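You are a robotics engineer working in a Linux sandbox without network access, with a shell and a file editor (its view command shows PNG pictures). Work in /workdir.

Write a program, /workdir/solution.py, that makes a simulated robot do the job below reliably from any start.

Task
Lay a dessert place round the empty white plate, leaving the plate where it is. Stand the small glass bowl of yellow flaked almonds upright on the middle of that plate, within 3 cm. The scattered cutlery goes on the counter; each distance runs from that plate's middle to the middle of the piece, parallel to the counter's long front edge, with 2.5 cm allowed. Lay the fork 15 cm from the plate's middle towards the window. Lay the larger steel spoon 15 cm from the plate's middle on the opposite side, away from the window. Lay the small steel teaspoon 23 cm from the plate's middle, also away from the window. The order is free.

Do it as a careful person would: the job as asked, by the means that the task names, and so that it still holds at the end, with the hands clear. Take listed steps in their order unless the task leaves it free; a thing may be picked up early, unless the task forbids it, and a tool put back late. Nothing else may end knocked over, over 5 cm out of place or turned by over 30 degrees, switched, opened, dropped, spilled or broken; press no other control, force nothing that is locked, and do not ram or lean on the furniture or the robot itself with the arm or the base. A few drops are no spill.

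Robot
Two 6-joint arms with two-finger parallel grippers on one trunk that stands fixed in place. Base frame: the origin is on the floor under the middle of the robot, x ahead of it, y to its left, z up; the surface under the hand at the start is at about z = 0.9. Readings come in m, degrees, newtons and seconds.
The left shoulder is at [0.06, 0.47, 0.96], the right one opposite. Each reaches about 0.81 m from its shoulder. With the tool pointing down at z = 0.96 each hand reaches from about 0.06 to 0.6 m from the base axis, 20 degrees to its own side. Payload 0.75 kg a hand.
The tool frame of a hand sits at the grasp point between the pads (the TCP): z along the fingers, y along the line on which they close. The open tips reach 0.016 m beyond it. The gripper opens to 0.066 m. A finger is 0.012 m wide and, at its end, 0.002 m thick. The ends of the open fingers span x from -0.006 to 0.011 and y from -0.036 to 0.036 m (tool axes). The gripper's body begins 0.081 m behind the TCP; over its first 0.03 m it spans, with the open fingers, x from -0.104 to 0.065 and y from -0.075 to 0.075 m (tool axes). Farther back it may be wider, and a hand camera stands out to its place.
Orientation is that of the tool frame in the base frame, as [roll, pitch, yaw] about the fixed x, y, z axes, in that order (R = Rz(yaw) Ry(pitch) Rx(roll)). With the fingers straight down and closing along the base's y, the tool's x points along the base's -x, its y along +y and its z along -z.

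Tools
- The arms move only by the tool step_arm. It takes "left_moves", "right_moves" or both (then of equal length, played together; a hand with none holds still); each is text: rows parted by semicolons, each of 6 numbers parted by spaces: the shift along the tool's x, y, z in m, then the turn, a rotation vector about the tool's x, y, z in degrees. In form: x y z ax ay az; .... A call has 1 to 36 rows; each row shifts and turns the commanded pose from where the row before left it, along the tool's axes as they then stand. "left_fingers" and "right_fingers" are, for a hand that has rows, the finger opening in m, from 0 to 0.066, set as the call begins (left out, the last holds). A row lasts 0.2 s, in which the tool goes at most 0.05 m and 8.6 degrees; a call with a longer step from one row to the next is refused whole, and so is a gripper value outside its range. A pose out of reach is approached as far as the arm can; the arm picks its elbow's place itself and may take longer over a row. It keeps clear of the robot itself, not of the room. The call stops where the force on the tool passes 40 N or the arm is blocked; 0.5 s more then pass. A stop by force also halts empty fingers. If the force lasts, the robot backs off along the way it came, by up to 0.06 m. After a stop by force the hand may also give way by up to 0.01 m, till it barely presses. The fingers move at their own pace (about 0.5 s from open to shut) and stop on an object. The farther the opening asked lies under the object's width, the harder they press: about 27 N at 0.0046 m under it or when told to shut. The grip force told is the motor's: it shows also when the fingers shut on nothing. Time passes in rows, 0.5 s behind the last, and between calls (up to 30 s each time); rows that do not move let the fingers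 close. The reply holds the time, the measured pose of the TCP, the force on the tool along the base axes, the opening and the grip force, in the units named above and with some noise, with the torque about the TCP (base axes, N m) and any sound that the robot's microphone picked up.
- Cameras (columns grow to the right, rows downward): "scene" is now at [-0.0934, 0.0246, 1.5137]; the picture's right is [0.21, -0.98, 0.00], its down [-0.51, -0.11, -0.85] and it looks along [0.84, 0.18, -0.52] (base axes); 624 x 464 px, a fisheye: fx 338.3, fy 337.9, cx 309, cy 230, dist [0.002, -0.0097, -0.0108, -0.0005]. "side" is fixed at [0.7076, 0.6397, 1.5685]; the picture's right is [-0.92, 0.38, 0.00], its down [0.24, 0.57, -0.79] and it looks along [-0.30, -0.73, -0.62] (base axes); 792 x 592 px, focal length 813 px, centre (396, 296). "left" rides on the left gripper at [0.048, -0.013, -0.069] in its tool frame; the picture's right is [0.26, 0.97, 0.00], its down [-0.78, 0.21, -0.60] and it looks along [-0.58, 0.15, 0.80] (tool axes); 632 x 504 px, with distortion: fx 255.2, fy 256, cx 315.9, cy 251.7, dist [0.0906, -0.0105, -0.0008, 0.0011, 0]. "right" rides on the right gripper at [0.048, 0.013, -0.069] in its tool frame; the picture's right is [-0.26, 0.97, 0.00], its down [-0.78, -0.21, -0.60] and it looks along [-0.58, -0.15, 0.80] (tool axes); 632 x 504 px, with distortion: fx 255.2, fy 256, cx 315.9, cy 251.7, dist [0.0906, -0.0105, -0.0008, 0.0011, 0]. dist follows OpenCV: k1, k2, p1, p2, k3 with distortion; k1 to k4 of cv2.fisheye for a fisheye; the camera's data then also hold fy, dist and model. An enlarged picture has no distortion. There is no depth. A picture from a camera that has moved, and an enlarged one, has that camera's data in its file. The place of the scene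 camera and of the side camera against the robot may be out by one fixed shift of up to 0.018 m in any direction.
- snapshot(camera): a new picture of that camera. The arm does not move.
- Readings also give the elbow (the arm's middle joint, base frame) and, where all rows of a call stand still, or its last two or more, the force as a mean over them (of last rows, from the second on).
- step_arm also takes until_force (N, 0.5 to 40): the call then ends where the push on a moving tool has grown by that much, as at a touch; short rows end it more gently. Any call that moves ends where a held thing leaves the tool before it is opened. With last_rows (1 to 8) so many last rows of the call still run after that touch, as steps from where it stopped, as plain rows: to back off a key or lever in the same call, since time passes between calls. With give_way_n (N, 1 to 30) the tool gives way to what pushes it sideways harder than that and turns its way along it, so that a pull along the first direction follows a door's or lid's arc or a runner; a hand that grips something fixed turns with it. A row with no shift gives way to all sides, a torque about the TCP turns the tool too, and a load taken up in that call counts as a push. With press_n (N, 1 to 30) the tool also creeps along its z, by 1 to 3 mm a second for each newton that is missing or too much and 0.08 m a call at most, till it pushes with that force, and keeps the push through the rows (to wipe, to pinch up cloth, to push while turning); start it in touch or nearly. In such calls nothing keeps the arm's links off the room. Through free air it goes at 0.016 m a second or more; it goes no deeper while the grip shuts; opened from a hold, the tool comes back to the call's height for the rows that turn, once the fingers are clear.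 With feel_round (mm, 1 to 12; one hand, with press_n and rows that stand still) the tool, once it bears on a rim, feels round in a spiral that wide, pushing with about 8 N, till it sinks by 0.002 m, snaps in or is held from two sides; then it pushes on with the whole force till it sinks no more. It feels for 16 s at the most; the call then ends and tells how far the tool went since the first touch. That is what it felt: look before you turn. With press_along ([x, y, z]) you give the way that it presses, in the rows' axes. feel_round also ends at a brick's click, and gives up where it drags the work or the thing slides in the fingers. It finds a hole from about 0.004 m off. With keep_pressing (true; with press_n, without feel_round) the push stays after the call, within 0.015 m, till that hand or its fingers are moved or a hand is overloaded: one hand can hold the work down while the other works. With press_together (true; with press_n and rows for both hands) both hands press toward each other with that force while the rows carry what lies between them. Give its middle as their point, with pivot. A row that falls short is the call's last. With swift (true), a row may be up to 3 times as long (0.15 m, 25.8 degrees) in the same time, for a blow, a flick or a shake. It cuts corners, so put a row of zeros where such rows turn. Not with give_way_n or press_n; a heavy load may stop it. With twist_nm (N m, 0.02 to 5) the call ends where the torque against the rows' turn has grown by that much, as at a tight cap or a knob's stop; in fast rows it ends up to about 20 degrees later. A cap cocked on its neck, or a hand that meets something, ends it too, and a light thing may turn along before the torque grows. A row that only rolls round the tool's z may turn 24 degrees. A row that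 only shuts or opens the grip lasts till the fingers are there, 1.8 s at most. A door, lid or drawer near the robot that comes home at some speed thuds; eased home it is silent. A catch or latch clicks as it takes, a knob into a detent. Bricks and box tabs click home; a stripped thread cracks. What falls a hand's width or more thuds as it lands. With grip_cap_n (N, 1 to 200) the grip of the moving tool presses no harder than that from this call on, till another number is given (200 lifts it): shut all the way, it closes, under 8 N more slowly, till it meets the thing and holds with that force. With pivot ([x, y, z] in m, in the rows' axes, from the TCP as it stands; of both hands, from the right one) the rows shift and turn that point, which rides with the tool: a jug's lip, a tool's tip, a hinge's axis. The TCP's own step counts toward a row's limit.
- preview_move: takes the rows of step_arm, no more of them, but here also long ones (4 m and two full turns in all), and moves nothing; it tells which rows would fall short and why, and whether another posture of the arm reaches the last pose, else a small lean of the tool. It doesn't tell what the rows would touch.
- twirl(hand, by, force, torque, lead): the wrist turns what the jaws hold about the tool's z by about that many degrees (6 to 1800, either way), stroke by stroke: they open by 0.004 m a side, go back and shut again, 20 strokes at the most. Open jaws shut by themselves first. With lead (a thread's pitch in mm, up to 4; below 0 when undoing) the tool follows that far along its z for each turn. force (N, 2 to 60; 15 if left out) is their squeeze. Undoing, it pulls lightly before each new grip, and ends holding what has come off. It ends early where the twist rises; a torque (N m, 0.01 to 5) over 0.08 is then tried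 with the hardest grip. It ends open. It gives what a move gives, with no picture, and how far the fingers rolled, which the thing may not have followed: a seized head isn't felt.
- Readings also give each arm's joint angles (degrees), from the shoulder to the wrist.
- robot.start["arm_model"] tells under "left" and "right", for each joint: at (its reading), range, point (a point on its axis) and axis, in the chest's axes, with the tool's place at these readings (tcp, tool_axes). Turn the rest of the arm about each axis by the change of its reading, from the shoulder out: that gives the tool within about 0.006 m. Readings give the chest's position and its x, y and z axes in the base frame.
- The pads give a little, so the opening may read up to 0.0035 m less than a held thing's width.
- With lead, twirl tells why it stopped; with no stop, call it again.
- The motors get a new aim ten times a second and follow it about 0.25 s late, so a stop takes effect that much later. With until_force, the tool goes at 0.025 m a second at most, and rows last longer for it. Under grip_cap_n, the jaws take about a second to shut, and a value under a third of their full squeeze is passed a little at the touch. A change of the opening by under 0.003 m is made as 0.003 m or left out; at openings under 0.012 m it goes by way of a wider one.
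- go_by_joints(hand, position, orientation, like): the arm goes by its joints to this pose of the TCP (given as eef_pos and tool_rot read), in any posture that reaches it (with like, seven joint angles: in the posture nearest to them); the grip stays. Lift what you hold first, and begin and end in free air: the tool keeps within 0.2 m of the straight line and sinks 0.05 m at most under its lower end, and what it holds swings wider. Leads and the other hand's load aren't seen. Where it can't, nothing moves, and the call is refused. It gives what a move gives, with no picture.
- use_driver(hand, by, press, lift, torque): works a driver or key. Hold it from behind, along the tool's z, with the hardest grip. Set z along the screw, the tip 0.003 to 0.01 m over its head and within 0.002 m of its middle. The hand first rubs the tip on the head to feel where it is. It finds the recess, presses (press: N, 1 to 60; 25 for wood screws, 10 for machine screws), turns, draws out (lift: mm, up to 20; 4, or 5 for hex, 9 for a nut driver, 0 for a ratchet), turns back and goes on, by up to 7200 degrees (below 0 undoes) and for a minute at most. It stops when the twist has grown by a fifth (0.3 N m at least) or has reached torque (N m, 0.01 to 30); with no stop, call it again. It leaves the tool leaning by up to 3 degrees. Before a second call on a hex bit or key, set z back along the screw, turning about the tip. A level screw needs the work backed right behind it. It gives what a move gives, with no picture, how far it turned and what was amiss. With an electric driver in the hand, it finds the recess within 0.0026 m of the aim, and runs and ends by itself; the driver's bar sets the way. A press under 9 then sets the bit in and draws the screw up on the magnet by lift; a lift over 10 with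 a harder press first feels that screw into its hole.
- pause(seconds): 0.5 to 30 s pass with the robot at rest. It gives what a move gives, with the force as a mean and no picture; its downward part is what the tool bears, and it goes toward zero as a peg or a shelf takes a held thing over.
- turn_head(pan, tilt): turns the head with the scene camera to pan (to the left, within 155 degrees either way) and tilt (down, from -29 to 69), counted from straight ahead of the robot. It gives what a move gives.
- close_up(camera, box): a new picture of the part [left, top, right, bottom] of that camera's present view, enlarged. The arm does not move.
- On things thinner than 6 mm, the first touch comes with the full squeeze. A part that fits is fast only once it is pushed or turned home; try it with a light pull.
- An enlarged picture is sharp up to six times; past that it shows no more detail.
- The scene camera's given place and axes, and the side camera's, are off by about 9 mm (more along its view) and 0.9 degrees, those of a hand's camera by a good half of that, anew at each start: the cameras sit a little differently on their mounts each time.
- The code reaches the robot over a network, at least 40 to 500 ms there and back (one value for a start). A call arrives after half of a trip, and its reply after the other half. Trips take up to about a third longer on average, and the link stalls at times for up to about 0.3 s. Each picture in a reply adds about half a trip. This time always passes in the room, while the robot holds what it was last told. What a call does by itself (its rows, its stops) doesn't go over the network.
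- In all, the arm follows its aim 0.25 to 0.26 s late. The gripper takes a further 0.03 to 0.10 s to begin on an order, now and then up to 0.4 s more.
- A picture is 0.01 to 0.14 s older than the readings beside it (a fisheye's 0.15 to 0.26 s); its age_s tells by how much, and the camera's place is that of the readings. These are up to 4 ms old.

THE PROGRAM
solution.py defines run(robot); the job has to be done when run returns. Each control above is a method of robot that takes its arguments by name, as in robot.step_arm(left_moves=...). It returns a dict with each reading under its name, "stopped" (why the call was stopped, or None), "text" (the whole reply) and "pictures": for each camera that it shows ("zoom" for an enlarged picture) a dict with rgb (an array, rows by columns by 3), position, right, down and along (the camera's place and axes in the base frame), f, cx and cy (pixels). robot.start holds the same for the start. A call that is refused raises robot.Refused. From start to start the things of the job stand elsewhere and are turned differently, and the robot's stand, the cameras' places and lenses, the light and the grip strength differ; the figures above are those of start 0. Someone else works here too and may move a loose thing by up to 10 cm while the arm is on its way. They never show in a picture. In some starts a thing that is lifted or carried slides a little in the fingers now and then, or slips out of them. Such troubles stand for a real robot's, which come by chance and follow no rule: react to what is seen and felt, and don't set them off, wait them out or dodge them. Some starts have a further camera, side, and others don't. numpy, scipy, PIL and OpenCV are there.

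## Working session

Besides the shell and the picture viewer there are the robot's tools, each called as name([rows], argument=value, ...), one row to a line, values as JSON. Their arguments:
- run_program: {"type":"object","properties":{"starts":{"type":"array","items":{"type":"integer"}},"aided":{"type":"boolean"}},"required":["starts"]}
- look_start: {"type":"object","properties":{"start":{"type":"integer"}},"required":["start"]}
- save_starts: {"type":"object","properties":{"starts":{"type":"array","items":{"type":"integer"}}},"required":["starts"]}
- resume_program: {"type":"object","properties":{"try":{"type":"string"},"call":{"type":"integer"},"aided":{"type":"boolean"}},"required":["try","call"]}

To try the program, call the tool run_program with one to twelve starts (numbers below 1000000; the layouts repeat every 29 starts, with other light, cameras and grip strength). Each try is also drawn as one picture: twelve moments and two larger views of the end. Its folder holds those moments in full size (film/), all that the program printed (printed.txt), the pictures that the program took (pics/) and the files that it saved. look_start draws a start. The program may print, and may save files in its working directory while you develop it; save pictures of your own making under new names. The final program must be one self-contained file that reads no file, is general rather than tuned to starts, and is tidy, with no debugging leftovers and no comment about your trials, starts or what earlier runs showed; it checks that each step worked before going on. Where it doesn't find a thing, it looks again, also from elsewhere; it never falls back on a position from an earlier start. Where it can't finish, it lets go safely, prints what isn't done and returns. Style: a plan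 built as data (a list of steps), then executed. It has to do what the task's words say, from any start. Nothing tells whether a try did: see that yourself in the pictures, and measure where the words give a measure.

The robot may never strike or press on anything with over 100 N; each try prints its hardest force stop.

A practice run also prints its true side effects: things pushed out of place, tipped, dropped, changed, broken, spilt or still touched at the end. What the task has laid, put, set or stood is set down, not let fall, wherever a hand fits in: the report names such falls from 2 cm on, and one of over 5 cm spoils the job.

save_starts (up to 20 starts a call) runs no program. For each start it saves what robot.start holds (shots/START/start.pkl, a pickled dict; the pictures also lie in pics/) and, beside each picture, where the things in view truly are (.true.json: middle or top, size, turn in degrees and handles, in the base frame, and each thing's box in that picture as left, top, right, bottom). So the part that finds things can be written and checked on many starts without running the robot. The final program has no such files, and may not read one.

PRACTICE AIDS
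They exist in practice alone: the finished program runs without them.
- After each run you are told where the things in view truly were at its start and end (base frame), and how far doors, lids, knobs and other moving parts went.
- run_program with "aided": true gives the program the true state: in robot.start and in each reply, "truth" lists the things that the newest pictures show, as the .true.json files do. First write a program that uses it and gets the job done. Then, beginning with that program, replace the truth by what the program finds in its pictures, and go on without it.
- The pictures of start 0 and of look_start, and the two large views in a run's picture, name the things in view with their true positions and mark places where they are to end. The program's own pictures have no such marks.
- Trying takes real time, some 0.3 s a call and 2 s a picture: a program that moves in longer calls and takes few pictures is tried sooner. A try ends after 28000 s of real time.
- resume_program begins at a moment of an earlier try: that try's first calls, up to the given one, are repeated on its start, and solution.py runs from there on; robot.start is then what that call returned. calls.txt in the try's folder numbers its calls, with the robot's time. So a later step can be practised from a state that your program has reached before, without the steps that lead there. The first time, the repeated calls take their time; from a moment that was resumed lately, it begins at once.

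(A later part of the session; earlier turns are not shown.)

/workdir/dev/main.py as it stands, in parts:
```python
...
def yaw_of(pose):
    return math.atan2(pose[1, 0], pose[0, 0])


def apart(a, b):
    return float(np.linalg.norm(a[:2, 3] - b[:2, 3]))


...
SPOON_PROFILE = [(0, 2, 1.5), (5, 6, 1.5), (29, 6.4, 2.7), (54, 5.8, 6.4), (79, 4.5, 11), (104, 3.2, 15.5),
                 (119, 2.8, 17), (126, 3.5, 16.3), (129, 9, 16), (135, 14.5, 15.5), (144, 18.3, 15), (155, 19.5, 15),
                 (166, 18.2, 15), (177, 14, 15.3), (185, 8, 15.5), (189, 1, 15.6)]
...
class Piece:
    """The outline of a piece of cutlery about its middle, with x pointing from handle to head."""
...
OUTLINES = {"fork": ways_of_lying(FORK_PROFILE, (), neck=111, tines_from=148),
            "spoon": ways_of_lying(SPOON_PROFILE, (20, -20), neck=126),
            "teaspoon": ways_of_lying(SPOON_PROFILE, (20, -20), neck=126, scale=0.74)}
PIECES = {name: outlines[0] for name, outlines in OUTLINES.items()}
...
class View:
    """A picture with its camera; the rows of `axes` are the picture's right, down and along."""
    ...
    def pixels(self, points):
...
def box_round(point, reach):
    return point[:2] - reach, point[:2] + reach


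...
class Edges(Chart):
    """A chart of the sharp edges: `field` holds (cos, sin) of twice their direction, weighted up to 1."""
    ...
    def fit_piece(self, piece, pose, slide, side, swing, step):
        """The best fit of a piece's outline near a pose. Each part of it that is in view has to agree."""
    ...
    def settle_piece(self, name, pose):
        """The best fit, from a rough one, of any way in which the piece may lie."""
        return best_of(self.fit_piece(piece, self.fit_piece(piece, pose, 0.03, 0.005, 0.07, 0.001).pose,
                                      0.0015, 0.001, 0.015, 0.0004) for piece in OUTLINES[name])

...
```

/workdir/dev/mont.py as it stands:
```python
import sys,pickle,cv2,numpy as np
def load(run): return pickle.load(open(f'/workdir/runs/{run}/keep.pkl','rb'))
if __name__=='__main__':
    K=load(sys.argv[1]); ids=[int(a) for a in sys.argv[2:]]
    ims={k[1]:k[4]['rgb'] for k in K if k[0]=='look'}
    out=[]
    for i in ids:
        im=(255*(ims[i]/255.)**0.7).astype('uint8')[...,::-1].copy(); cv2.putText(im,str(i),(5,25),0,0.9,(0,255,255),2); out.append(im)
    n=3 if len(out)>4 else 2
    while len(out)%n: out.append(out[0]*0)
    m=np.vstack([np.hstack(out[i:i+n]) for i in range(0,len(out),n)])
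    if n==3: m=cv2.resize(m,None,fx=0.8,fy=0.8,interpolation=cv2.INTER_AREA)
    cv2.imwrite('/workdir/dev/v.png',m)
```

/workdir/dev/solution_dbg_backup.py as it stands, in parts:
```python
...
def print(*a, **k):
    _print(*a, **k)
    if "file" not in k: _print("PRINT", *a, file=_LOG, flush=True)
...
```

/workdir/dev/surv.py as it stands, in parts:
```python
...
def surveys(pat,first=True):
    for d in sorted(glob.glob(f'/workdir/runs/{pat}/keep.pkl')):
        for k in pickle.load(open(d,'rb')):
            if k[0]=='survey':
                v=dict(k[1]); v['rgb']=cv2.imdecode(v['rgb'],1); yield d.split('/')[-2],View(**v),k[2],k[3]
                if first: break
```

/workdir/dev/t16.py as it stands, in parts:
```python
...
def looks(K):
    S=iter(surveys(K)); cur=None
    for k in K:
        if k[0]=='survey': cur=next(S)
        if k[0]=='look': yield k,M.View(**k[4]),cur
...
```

View /workdir/runs/014_start3/m.png

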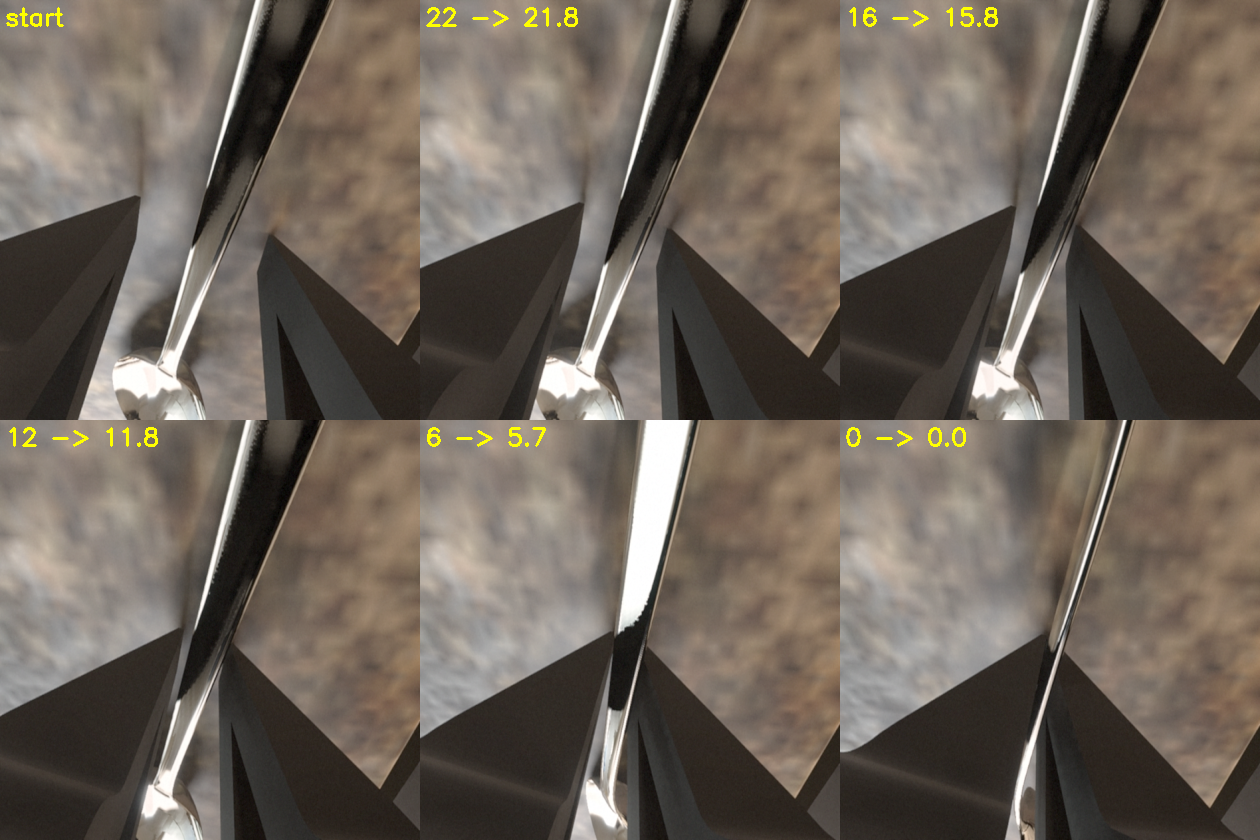

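```bash
cd /workdir/dev; cat > t34.py <<'E'
import sys,pickle,glob,numpy as np; sys.path.insert(0,'/workdir/dev')
from main import *
np.set_printoptions(precision=2,suppress=True,linewidth=200)
rolls=list(range(-50,51,10))
for d in sorted(sum((glob.glob('/workdir/runs/%s_start*'%a) for a in sys.argv[2:]),[])):
    K=pickle.load(open(d+'/keep.pkl','rb')); looks={}; near=None; last=None
    for i,k in enumerate(K):
        if k[0]=='look': looks[k[1]]=k; last=k
        if k[0]=='near': near=k
        if k[0]=='cmd' and k[2].startswith('grip<take') and near[2]==sys.argv[1]:
            sc=0.74 if near[2]=='teaspoon' else 1
            v=View(**looks[near[1]][4]); P=near[4]; E=Edges(v,box_round(P[:3,3],0.14)); S=[]
            for r in rolls:
                pc=Piece(SPOON_PROFILE,neck=126,scale=sc,roll=r)
                S.append(E.fit_piece(pc,E.fit_piece(pc,P,0.009,0.005,0.12,0.001).pose,0.0015,0.001,0.015,0.0004).score)
            pc=OUTLINES[near[2]][-1]; fd=E.fit_piece(pc,E.fit_piece(pc,P,0.009,0.005,0.12,0.001).pose,0.0015,0.001,0.015,0.0004).score
            T=np.linalg.inv(P)@last[6]; z=T[:3,2]; y=T[:3,1]*np.sign(T[1,1])
            print(d[-11:],k[1][0],'#%d w%.1f'%(near[1],k[7]*1000),'pitch %.0f roll %.0f flip %d'%(np.degrees(np.arctan2(z[0],-z[2])),np.degrees(np.arctan2(y[2],y[1])),T[1,1]<0),'best',rolls[int(np.argmax(S))],np.array(S),'down %.2f'%fd)
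E
python3 t34.py spoon 011 012
```

```text
/011_start0 r #24 w7.1 pitch 24 roll 0 flip 0 best 0 [0.28 0.43 0.45 0.35 0.53 0.63 0.5  0.34 0.31 0.26 0.32] down 0.52
011_start15 r #20 w6.4 pitch 31 roll 1 flip 0 best 0 [0.34 0.47 0.44 0.34 0.59 0.67 0.52 0.3  0.27 0.3  0.29] down 0.58
011_start16 r #18 w6.2 pitch 18 roll -0 flip 0 best 0 [0.32 0.43 0.44 0.4  0.59 0.64 0.49 0.46 0.4  0.31 0.32] down 0.52
011_start17 r #30 w6.8 pitch 31 roll 0 flip 0 best 0 [0.28 0.42 0.36 0.3  0.49 0.64 0.45 0.28 0.28 0.3  0.3 ] down 0.54
011_start17 r #34 w6.5 pitch 31 roll 0 flip 0 best 0 [0.33 0.43 0.39 0.34 0.46 0.64 0.42 0.26 0.28 0.3  0.32] down 0.51
011_start24 r #22 w5.8 pitch 10 roll 0 flip 0 best 0 [0.37 0.41 0.38 0.38 0.47 0.54 0.43 0.31 0.36 0.38 0.35] down 0.42
/011_start3 l #24 w6.7 pitch 20 roll 1 flip 0 best 0 [0.37 0.4  0.38 0.37 0.55 0.69 0.53 0.41 0.51 0.46 0.33] down 0.51
/011_start7 r #15 w6.5 pitch 18 roll -0 flip 0 best 0 [0.29 0.4  0.44 0.44 0.57 0.66 0.5  0.38 0.42 0.37 0.37] down 0.51
/011_start9 r #15 w7.1 pitch 25 roll 0 flip 0 best 0 [0.33 0.35 0.42 0.37 0.47 0.57 0.43 0.34 0.3  0.23 0.29] down 0.44
012_start17 r #20 w6.5 pitch 30 roll 1 flip 0 best 0 [0.34 0.42 0.43 0.35 0.48 0.64 0.41 0.33 0.3  0.28 0.31] down 0.52
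012_start29 r #20 w0.0 pitch 17 roll 0 flip 0 best 0 [0.33 0.43 0.43 0.4  0.56 0.71 0.54 0.37 0.38 0.35 0.33] down 0.55
012_start29 r #24 w1.3 pitch 24 roll 1 flip 0 best 20 [0.32 0.28 0.23 0.26 0.28 0.3  0.48 0.56 0.48 0.36 0.42] down 0.33
012_start29 r #28 w6.2 pitch 25 roll 1 flip 0 best 20 [0.23 0.24 0.27 0.32 0.37 0.34 0.45 0.57 0.45 0.38 0.43] down 0.30
/012_start3 l #20 w0.0 pitch 18 roll 0 flip 0 best 20 [0.23 0.27 0.36 0.35 0.35 0.37 0.62 0.65 0.55 0.44 0.43] down 0.38
/012_start3 l #24 w1.1 pitch 18 roll 0 flip 1 best -10 [0.64 0.69 0.71 0.72 0.73 0.   0.   0.   0.   0.   0.  ] down 0.73
/012_start3 l #28 w0.0 pitch 10 roll 0 flip 0 best 20 [0.25 0.33 0.36 0.4  0.37 0.4  0.54 0.61 0.55 0.42 0.43] down 0.41
/012_start3 l #32 w6.3 pitch 10 roll 0 flip 1 best -10 [0.56 0.64 0.64 0.69 0.7  0.68 0.66 0.66 0.63 0.52 0.42] down 0.68
/012_start3 l #37 w0.0 pitch 17 roll 0 flip 0 best -20 [0.46 0.33 0.42 0.51 0.38 0.33 0.35 0.31 0.33 0.25 0.22] down 0.31
/012_start3 l #41 w0.8 pitch 17 roll -0 flip 0 best 10 [0.29 0.23 0.35 0.4  0.4  0.46 0.61 0.59 0.41 0.35 0.33] down 0.47
012_start31 r #20 w7.2 pitch 31 roll 0 flip 0 best 0 [0.42 0.54 0.51 0.45 0.55 0.71 0.47 0.34 0.3  0.32 0.31] down 0.59
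012_start41 l #27 w7.0 pitch 10 roll 0 flip 0 best 0 [0.36 0.37 0.34 0.38 0.45 0.61 0.43 0.35 0.38 0.4  0.33] down 0.46
012_start43 r #20 w7.0 pitch 24 roll 1 flip 0 best 0 [0.33 0.3  0.35 0.35 0.45 0.54 0.43 0.29 0.31 0.25 0.34] down 0.43
/012_start9 r #15 w6.9 pitch 25 roll 1 flip 0 best 0 [0.32 0.33 0.38 0.34 0.43 0.51 0.35 0.38 0.37 0.32 0.35] down 0.44
```

```bash
cd /workdir/dev; python3 mont.py 012_start3 19 20 24 28 32 37; cp v.png v2.png; python3 mont.py 012_start29 19 20 21 23 24 28
```

```text
(no output)
```

View /workdir/dev/v2.png

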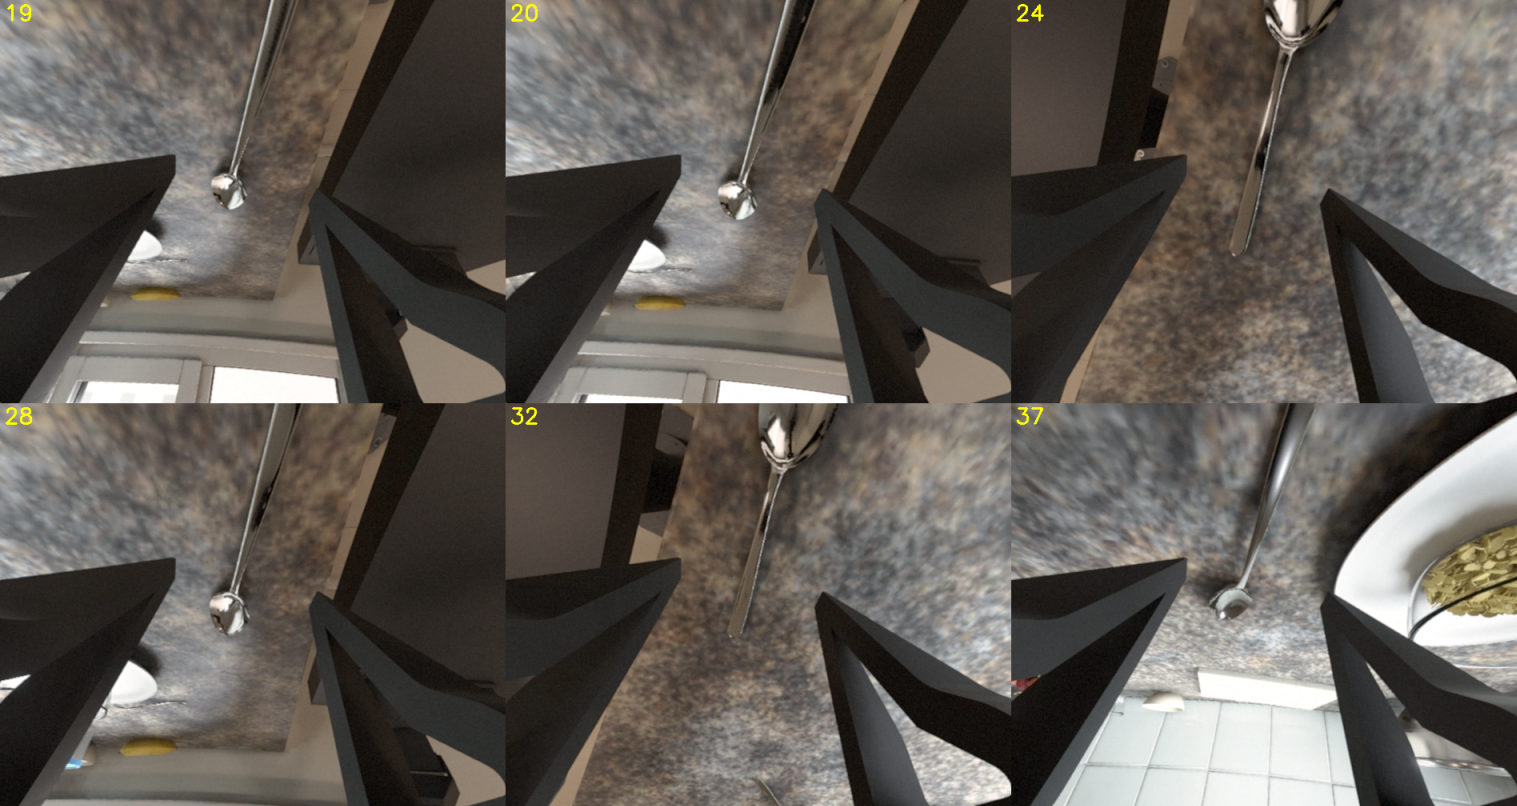

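View /workdir/dev/v.png

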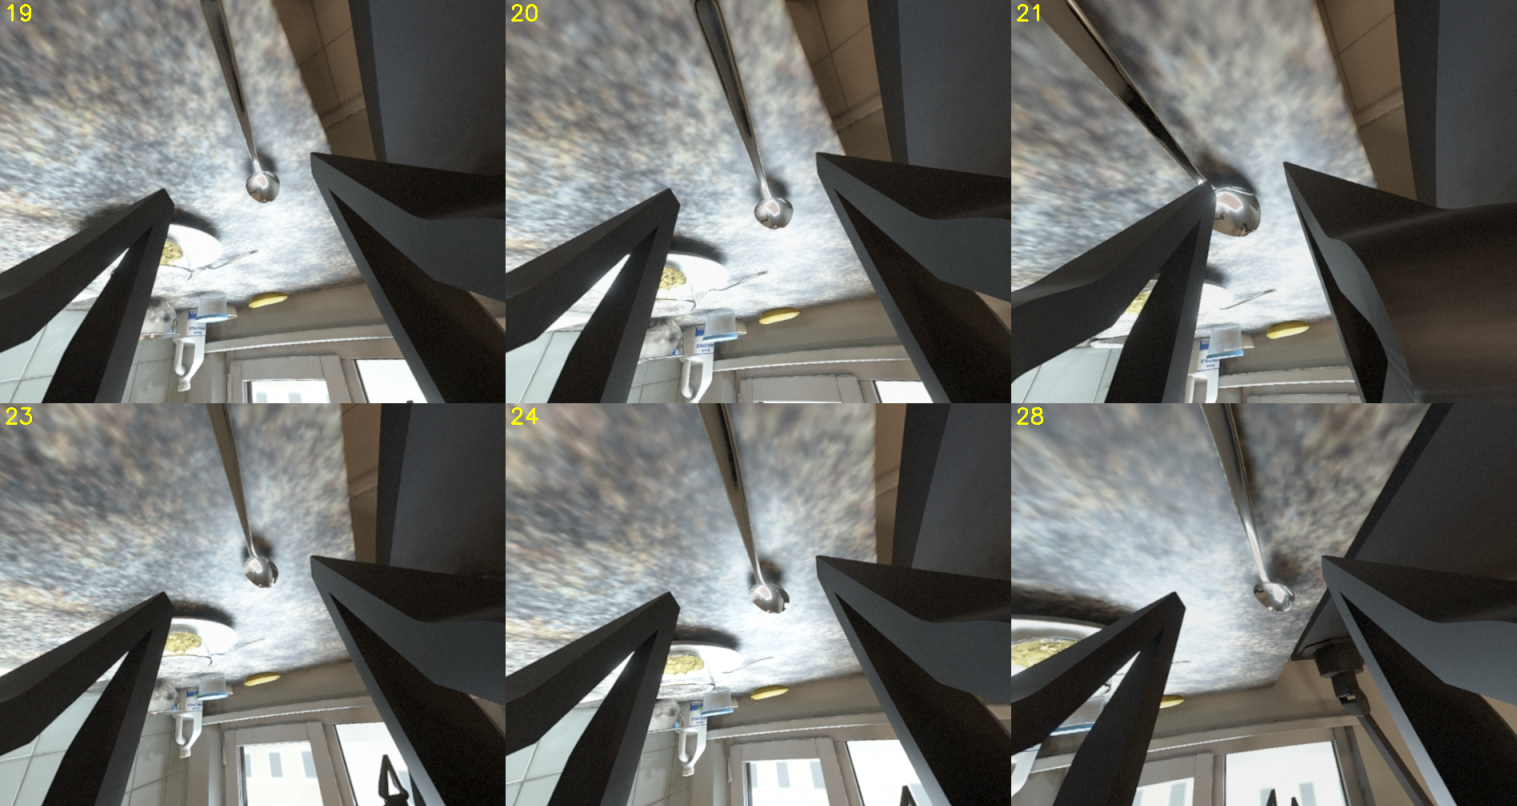

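```bash
cd /workdir/dev; cat surv.py; cat > t35.py <<'E'
from surv import *
out=[]
for pat in ('012_start3','012_start29'):
    row=[]
    for n,v,pl,fr in list(surveys(pat))[:12]:
        p=pl['spoon']
        if row and apart(p,last)<0.004: continue
        last=p
        c=v.pixels(p[:3,3]).astype(int); im=cv2.getRectSubPix(v.rgb,(420,420),(float(c[0]),float(c[1]))); im=(255*(im/255.)**0.7).astype('uint8')
        cv2.putText(im,'%s %.0f'%(n,np.degrees(yaw_of(p))),(5,25),0,0.6,(255,255,0),2); row.append(im)
    row=(row+[row[0]*0]*4)[:4]; out.append(np.hstack(row))
cv2.imwrite('v.png',np.vstack(out)[...,::-1])
E
python3 t35.py
```

```text
import sys,pickle,glob; sys.path.insert(0,'/workdir/dev')
from main import *
def surveys(pat,first=True):
    for d in sorted(glob.glob(f'/workdir/runs/{pat}/keep.pkl')):
        for k in pickle.load(open(d,'rb')):
            if k[0]=='survey':
                v=dict(k[1]); v['rgb']=cv2.imdecode(v['rgb'],1); yield d.split('/')[-2],View(**v),k[2],k[3]
                if first: break
```

View /workdir/dev/v.png

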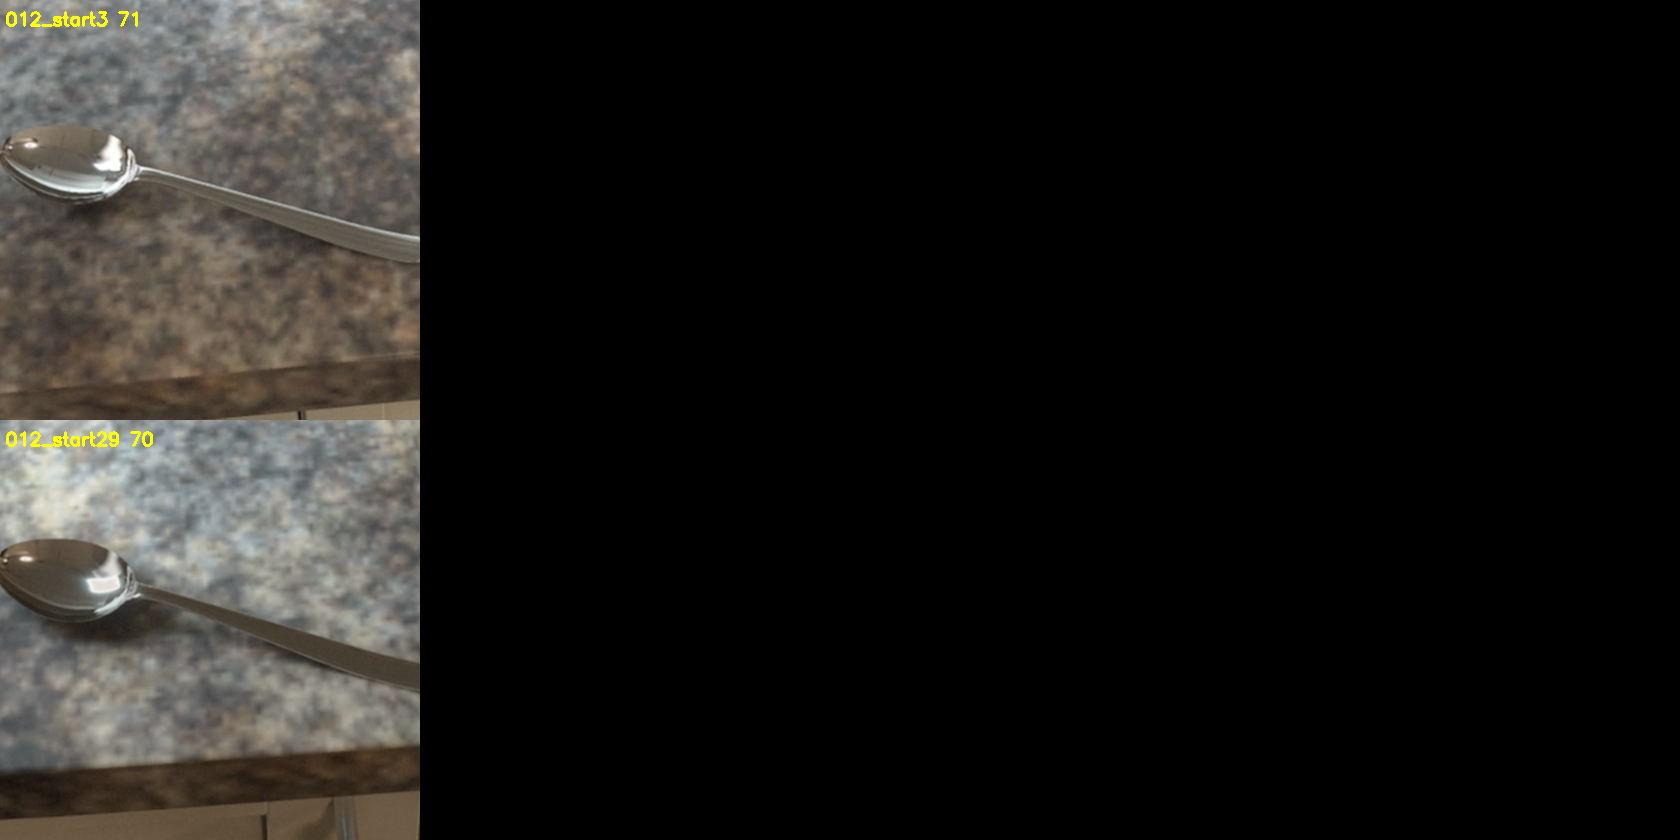

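```bash
cd /workdir/dev; sed -i 's/list(surveys(pat))/list(surveys(pat,False))/; s/(420,420)/(520,360)/; s/\*4)\[:4\]; out.append(np.hstack(row))/*6)[:6]; out+=[np.hstack(row[:3]),np.hstack(row[3:])]/; s/np.vstack(out)/np.vstack(out[:3])/' t35.py; python3 t35.py
```

```text
(no output)
```

View /workdir/dev/v.png

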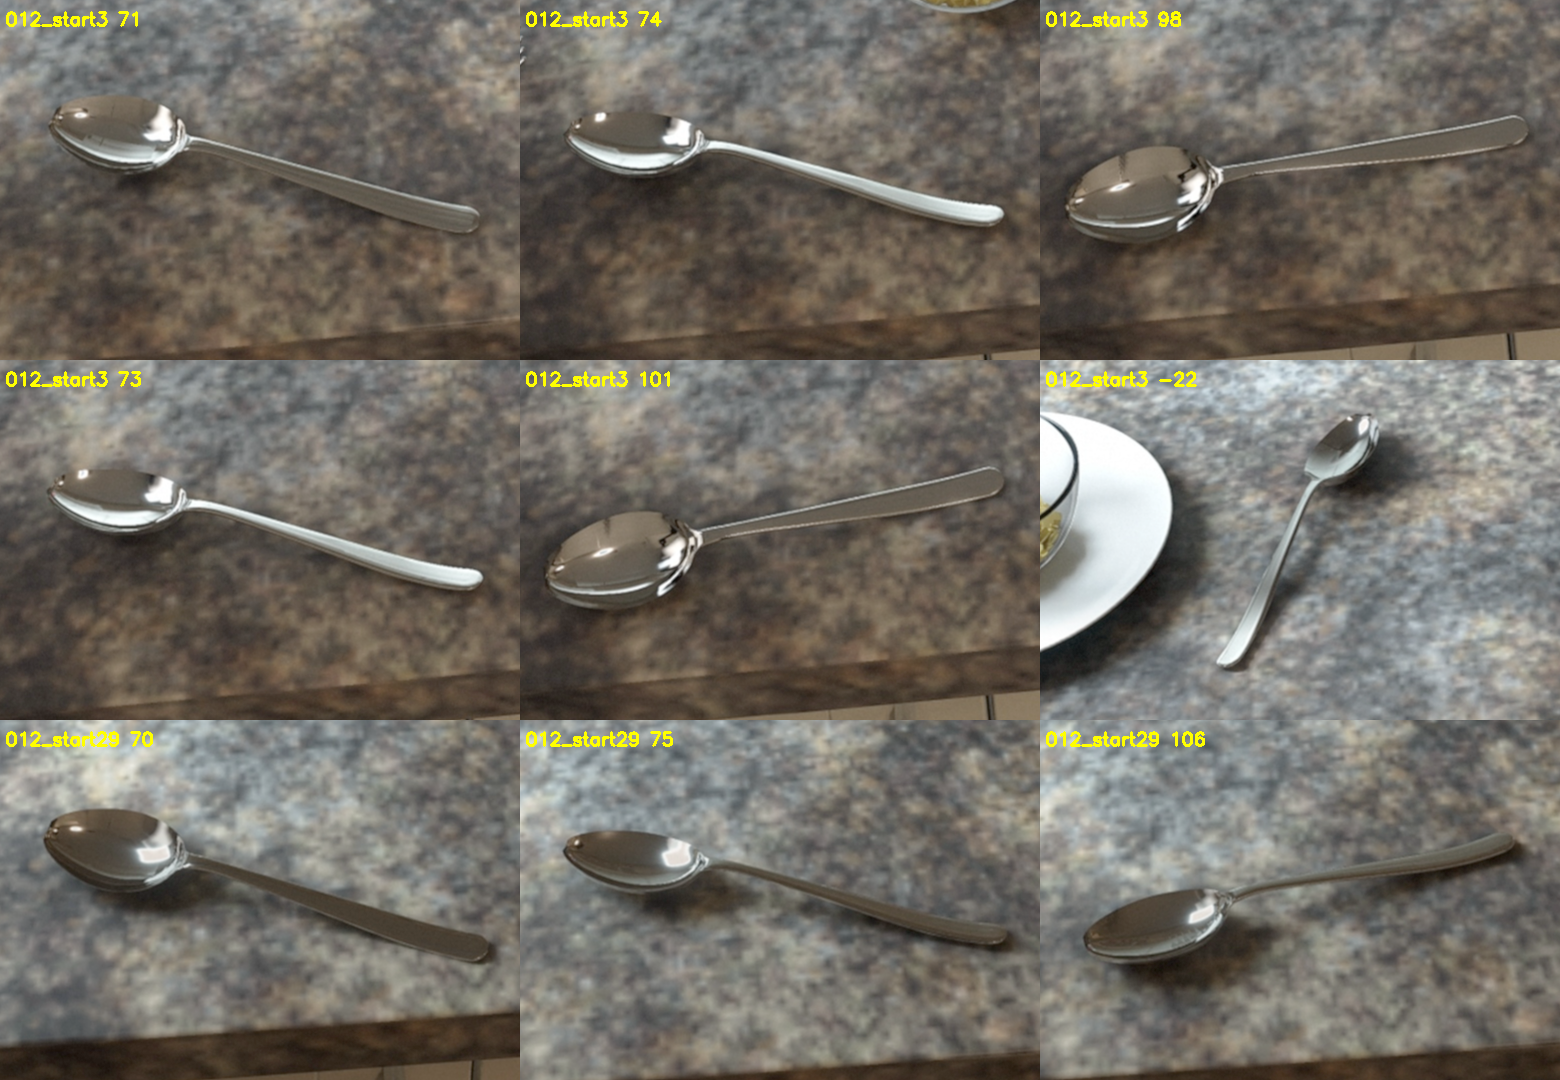

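```bash
cd /workdir/dev; cat > t36.py <<'E'
from surv import *
np.set_printoptions(precision=2,suppress=True,linewidth=200)
rolls=list(range(-40,41,5)); name=sys.argv[1]; sc=0.74 if name=='teaspoon' else 1
PC=[Piece(SPOON_PROFILE,neck=126,scale=sc,roll=r) for r in rolls]
for pat in sys.argv[2:]:
    last=None
    for n,v,pl,fr in surveys(pat,False):
        if name not in pl: continue
        P=pl[name]
        if last is not None and apart(P,last)<0.004: continue
        last=P; E=Edges(v,box_round(P[:3,3],0.14))
        S=[E.fit_piece(pc,E.fit_piece(pc,P,0.006,0.005,0.09,0.001).pose,0.0015,0.001,0.015,0.0004).score for pc in PC]
        print(n,(P[:2,3]*1000).round(),'%4.0f'%np.degrees(yaw_of(P)),'best %3d'%rolls[int(np.argmax(S))],' '.join('%2.0f'%(100*s) for s in S))
E
python3 t36.py spoon '012*' '009*'; python3 t36.py teaspoon '012*'
```

```text
012_start17 [ 311. -186.]   70 best   5 24 24 26 28 28 32 40 56 64 66 63 45 37 33 31 27 27
012_start17 [601. -82.]   -1 best  -5 36 38 38 43 47 53 62 65 64 61 55 46 37 37 32 32 32
012_start29 [299.   1.]   70 best   0 30 30 30 33 36 43 55 69 73 72 67 56 36 31 26 24 21
012_start29 [319. -57.]   75 best  20 20 21 19 20 19 20 22 26 28 29 46 63 68 56 41 31 29
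012_start29 [315. -53.]  106 best  20 18 19 19 19 18 20 25 27 28 35 49 64 68 53 45 42 28
012_start29 [539. -46.]   17 best  15 25 24 30 33 33 33 37 41 44 51 67 71 68 56 44 39 36
012_start3 [315.  39.]   71 best   5 32 41 43 43 44 45 49 55 63 63 59 48 40 35 33 31 35
012_start3 [307.  88.]   74 best  20 21 24 24 23 25 27 29 33 37 38 46 55 62 46 53 41 44
012_start3 [296.  88.]   98 best -15 44 48 54 61 67 69 66 61 65 57 47 39 41 39 31 34 28
012_start3 [309.  88.]   73 best  20 22 23 23 25 25 27 30 34 39 47 49 60 64 48 57 43 42
012_start3 [297.  88.]  101 best -15 45 51 57 64 68 70 68 65 66 59 47 43 43 41 32 32 28
012_start3 [545. 102.]  -22 best -20 43 36 44 49 61 60 48 39 39 32 27 24 21 22 22 24 21
012_start3 [538.  94.]  -43 best  10 22 20 18 22 29 36 44 49 61 62 65 60 53 42 35 34 32
012_start3 [546. 108.]  -18 best -20 40 40 42 50 62 61 49 35 33 30 28 27 25 23 22 22 20
012_start30 [ 324. -149.]   70 best   5 28 32 35 38 35 44 59 69 74 76 72 56 46 35 30 30 30
012_start31 [ 355. -193.]   70 best   5 23 23 23 24 27 31 39 48 59 63 56 43 38 33 28 28 27
012_start31 [594. -80.]    2 best  -5 32 36 38 38 37 39 47 53 52 47 43 36 30 28 32 29 26
012_start41 [279.  15.]   70 best   0 27 33 34 34 39 44 56 65 71 71 67 57 43 37 35 28 26
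012_start41 [534.  96.]   -1 best  -5 28 33 38 39 40 47 54 58 56 52 48 45 44 44 43 42 43
012_start43 [ 383. -104.]   71 best   5 26 27 28 30 31 30 41 54 65 66 54 41 31 28 28 30 28
012_start43 [552. -50.]    1 best   0 33 39 40 36 39 41 52 56 56 51 44 40 38 37 37 35 29
012_start9 [ 304. -182.]   71 best   5 24 24 30 32 34 35 42 53 63 65 59 43 37 33 33 29 30
012_start9 [563. -92.]   -3 best   0 31 36 40 42 44 48 56 60 61 58 52 44 41 37 41 35 32
009_start0 [298.  -2.]   70 best   5 26 30 31 31 31 34 39 50 59 63 59 48 37 35 33 26 27
009_start0 [349.  31.]   71 best  20 15 15 16 21 22 22 24 30 32 35 43 56 62 51 50 36 40
009_start0 [537. -41.]   19 best  15 20 27 31 34 36 38 37 37 37 43 59 65 64 53 38 35 37
009_start0 [545. -53.]    3 best  15 27 26 31 32 34 34 34 38 43 52 61 64 60 54 44 39 35
009_start26 [ 364. -274.]   70 best   5 25 25 24 27 29 33 39 51 62 65 56 41 34 23 22 25 27
009_start26 [ 558. -225.]   -0 best   0 39 41 43 43 48 51 50 55 60 59 52 39 32 33 31 27 23
009_start3 [315.  37.]   70 best   5 34 36 40 40 44 44 49 55 63 64 59 49 40 36 35 30 35
009_start3 [467. 110.]   28 best   5 39 42 43 46 47 50 57 62 65 66 61 55 47 43 46 43 43
009_start3 [457. 110.]   33 best  15 22 26 29 36 42 42 41 42 40 50 60 68 66 59 52 46 41
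009_start3 [546. 120.]   28 best -15 38 44 50 56 61 65 64 59 57 55 56 56 50 36 28 29 23
009_start4 [ 451. -198.]   70 best   5 24 25 25 26 27 28 33 47 56 61 52 43 33 30 32 28 38
009_start4 [592.   3.]    0 best  15 26 26 35 39 42 42 42 42 49 55 61 64 62 55 46 39 38
009_start7 [ 414. -173.]   70 best   5 23 22 23 24 26 29 39 51 60 61 52 42 35 30 28 25 33
009_start7 [ 547. -101.]  -32 best  -5 31 31 32 42 49 57 62 63 60 51 46 41 42 42 39 38 36
009_start9 [ 303. -181.]   70 best   5 25 27 31 34 35 36 43 54 62 64 59 43 38 34 34 31 31
009_start9 [563. -93.]  -29 best -20 38 40 44 56 64 62 53 41 39 38 37 33 31 30 22 22 20
012_start17 [ 396. -495.]  -30 best  -5 49 49 48 49 55 62 68 70 70 66 59 54 46 40 40 39 38
012_start17 [ 387. -473.]  -30 best   0 42 44 45 48 51 57 61 67 69 67 61 58 51 46 44 40 35
012_start17 [ 598. -162.]    0 best  -5 43 46 47 49 53 59 65 68 68 65 61 56 48 40 39 37 33
012_start29 [ 309. -284.]  -31 best  -5 44 46 48 50 54 59 62 64 63 60 55 50 50 50 48 46 45
012_start29 [ 541. -137.]   -0 best  -5 37 38 40 44 52 58 63 65 65 61 56 51 44 38 39 37 34
012_start3 [ 495. -235.]  -30 best -10 36 42 49 53 59 62 63 62 60 57 50 45 46 45 44 41 40
012_start3 [551.  36.]    0 best  15 28 29 33 36 43 44 44 44 48 51 55 55 53 51 49 44 38
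012_start30 [ 552. -321.]  -30 best  -5 36 41 49 54 58 62 66 66 65 62 57 49 49 48 50 47 38
012_start31 [ 508. -312.]  -30 best -10 35 41 42 46 52 57 61 60 60 54 46 42 37 39 40 39 36
012_start31 [ 591. -164.]   -1 best  -5 39 39 43 44 45 49 52 57 56 54 48 43 39 36 36 37 35
012_start41 [ 467. -301.]  -31 best  -5 43 45 45 47 49 52 56 57 56 53 50 43 38 38 38 37 33
012_start41 [ 455. -299.]  -31 best -10 45 47 47 47 50 52 55 54 52 50 46 41 38 38 43 42 42
012_start41 [536.  17.]   -0 best  15 35 37 38 42 43 43 44 47 52 57 63 64 62 59 54 47 39
012_start43 [ 503. -455.]  -30 best  -5 36 37 39 43 45 52 57 58 55 52 47 41 38 35 34 32 27
012_start43 [ 550. -132.]    1 best   5 36 38 37 38 40 44 50 56 61 62 60 55 51 42 36 33 32
012_start9 [ 492. -481.]  -30 best  -5 37 42 42 48 54 59 64 65 63 60 56 51 48 48 45 39 34
012_start9 [ 565. -172.]   -1 best   0 36 38 41 43 46 53 60 64 64 63 61 56 48 42 37 40 34
```

```bash
cd /workdir/dev; cat > t37.py <<'E'
import sys,pickle,glob,numpy as np; sys.path.insert(0,'/workdir/dev')
from main import *
np.set_printoptions(precision=1,suppress=True,linewidth=200)
for d in sorted(sum((glob.glob('/workdir/runs/%s_start*'%a) for a in sys.argv[1:]),[])):
    K=pickle.load(open(d+'/keep.pkl','rb')); near=None; out=[]
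    for i,k in enumerate(K):
        if k[0]=='near': near=k
        if k[0]=='look' and k[3].startswith('take<') and near[2]!='bowl':
            name,P=near[2],near[4]; v=View(**k[4]); E=Edges(v,box_round(P[:3,3],0.14))
            fit=E.settle_piece(name,E.fit_piece(PIECES[name],P,0.021,0.016,0.2,0.0015).pose)
            D=np.linalg.inv(P)@fit.pose
            out.append('%s#%d %.2f %s %.0f'%(name[:2],k[1],fit.score,(D[:2,3]*1000).round(),np.degrees(yaw_of(D))))
    print(d[-11:],' | '.join(out))
E
python3 t37.py 011 012
```

```text
/011_start0 fo#16 0.64 [1. 0.] -0 | fo#20 0.68 [2. 0.] -0 | sp#25 0.56 [-2.  0.] 0 | te#30 0.58 [-0.  0.] -0
011_start15 fo#16 0.66 [ 0. -0.] -0 | sp#21 0.48 [-1. -0.] 0 | te#26 0.61 [ 0. -0.] -0
011_start16 fo#14 0.69 [1. 0.] -0 | sp#19 0.63 [-1.  0.] -0 | te#24 0.63 [0. 0.] 0
011_start17 fo#26 0.60 [-1.  0.] 0 | sp#31 0.53 [-1.  0.] 0 | sp#35 0.54 [-1. -0.] 1 | te#40 0.57 [1. 1.] -0
011_start24 fo#11 0.50 [-5.  0.] 1 | fo#18 0.51 [1. 1.] 0 | sp#23 0.52 [0. 0.] -0 | te#28 0.65 [-1.  0.] 0
/011_start3 fo#20 0.68 [-1. -0.] -0 | sp#25 0.57 [-2.  0.] 0 | te#30 0.62 [0. 1.] -0
/011_start7 fo#11 0.57 [0. 0.] -0 | sp#16 0.56 [-1.  0.] -0 | te#21 0.68 [-1.  0.] 0
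/011_start9 fo#11 0.61 [-0. -0.] 0 | sp#16 0.50 [-2. -0.] -0 | te#21 0.64 [-1.  0.] 0
012_start17 fo#16 0.59 [-2.  0.] 0 | sp#21 0.53 [-1.  1.] 0 | te#26 0.57 [1. 0.] -0 | te#30 0.53 [0. 0.] 0
012_start29 fo#16 0.60 [-1.  0.] 0 | sp#21 0.23 [ -6. -15.] 15 | sp#25 0.51 [-0. -0.] -0 | sp#29 0.52 [ 0. -0.] 0 | te#34 0.57 [ 0. -0.] 0
/012_start3 fo#16 0.68 [-1. -0.] 0 | sp#21 0.63 [ 0. -0.] -0 | sp#25 0.71 [-4.  0.] -3 | sp#29 0.58 [0. 0.] -1 | sp#33 0.68 [-2.  1.] -2 | sp#38 0.52 [-3. -0.] 1 | sp#42 0.36 [-1.  1.] -2 | te#46 0.59 [0. 0.] 0
012_start30 
012_start31 fo#6 0.60 [ 0. -0.] 0 | sp#21 0.66 [0. 0.] -0 | te#26 0.53 [-1.  0.] 0
012_start41 fo#23 0.69 [2. 0.] -0 | sp#28 0.60 [1. 1.] -0 | te#33 0.64 [-1. -0.] -0 | te#37 0.63 [0. 1.] -0
012_start43 fo#6 0.64 [0. 0.] -1 | sp#21 0.48 [ 1. -0.] -0 | te#26 0.62 [-1.  0.] 0
/012_start9 fo#11 0.60 [-1.  1.] 0 | sp#16 0.51 [-1.  1.] -0 | te#21 0.63 [0. 0.] -0
```

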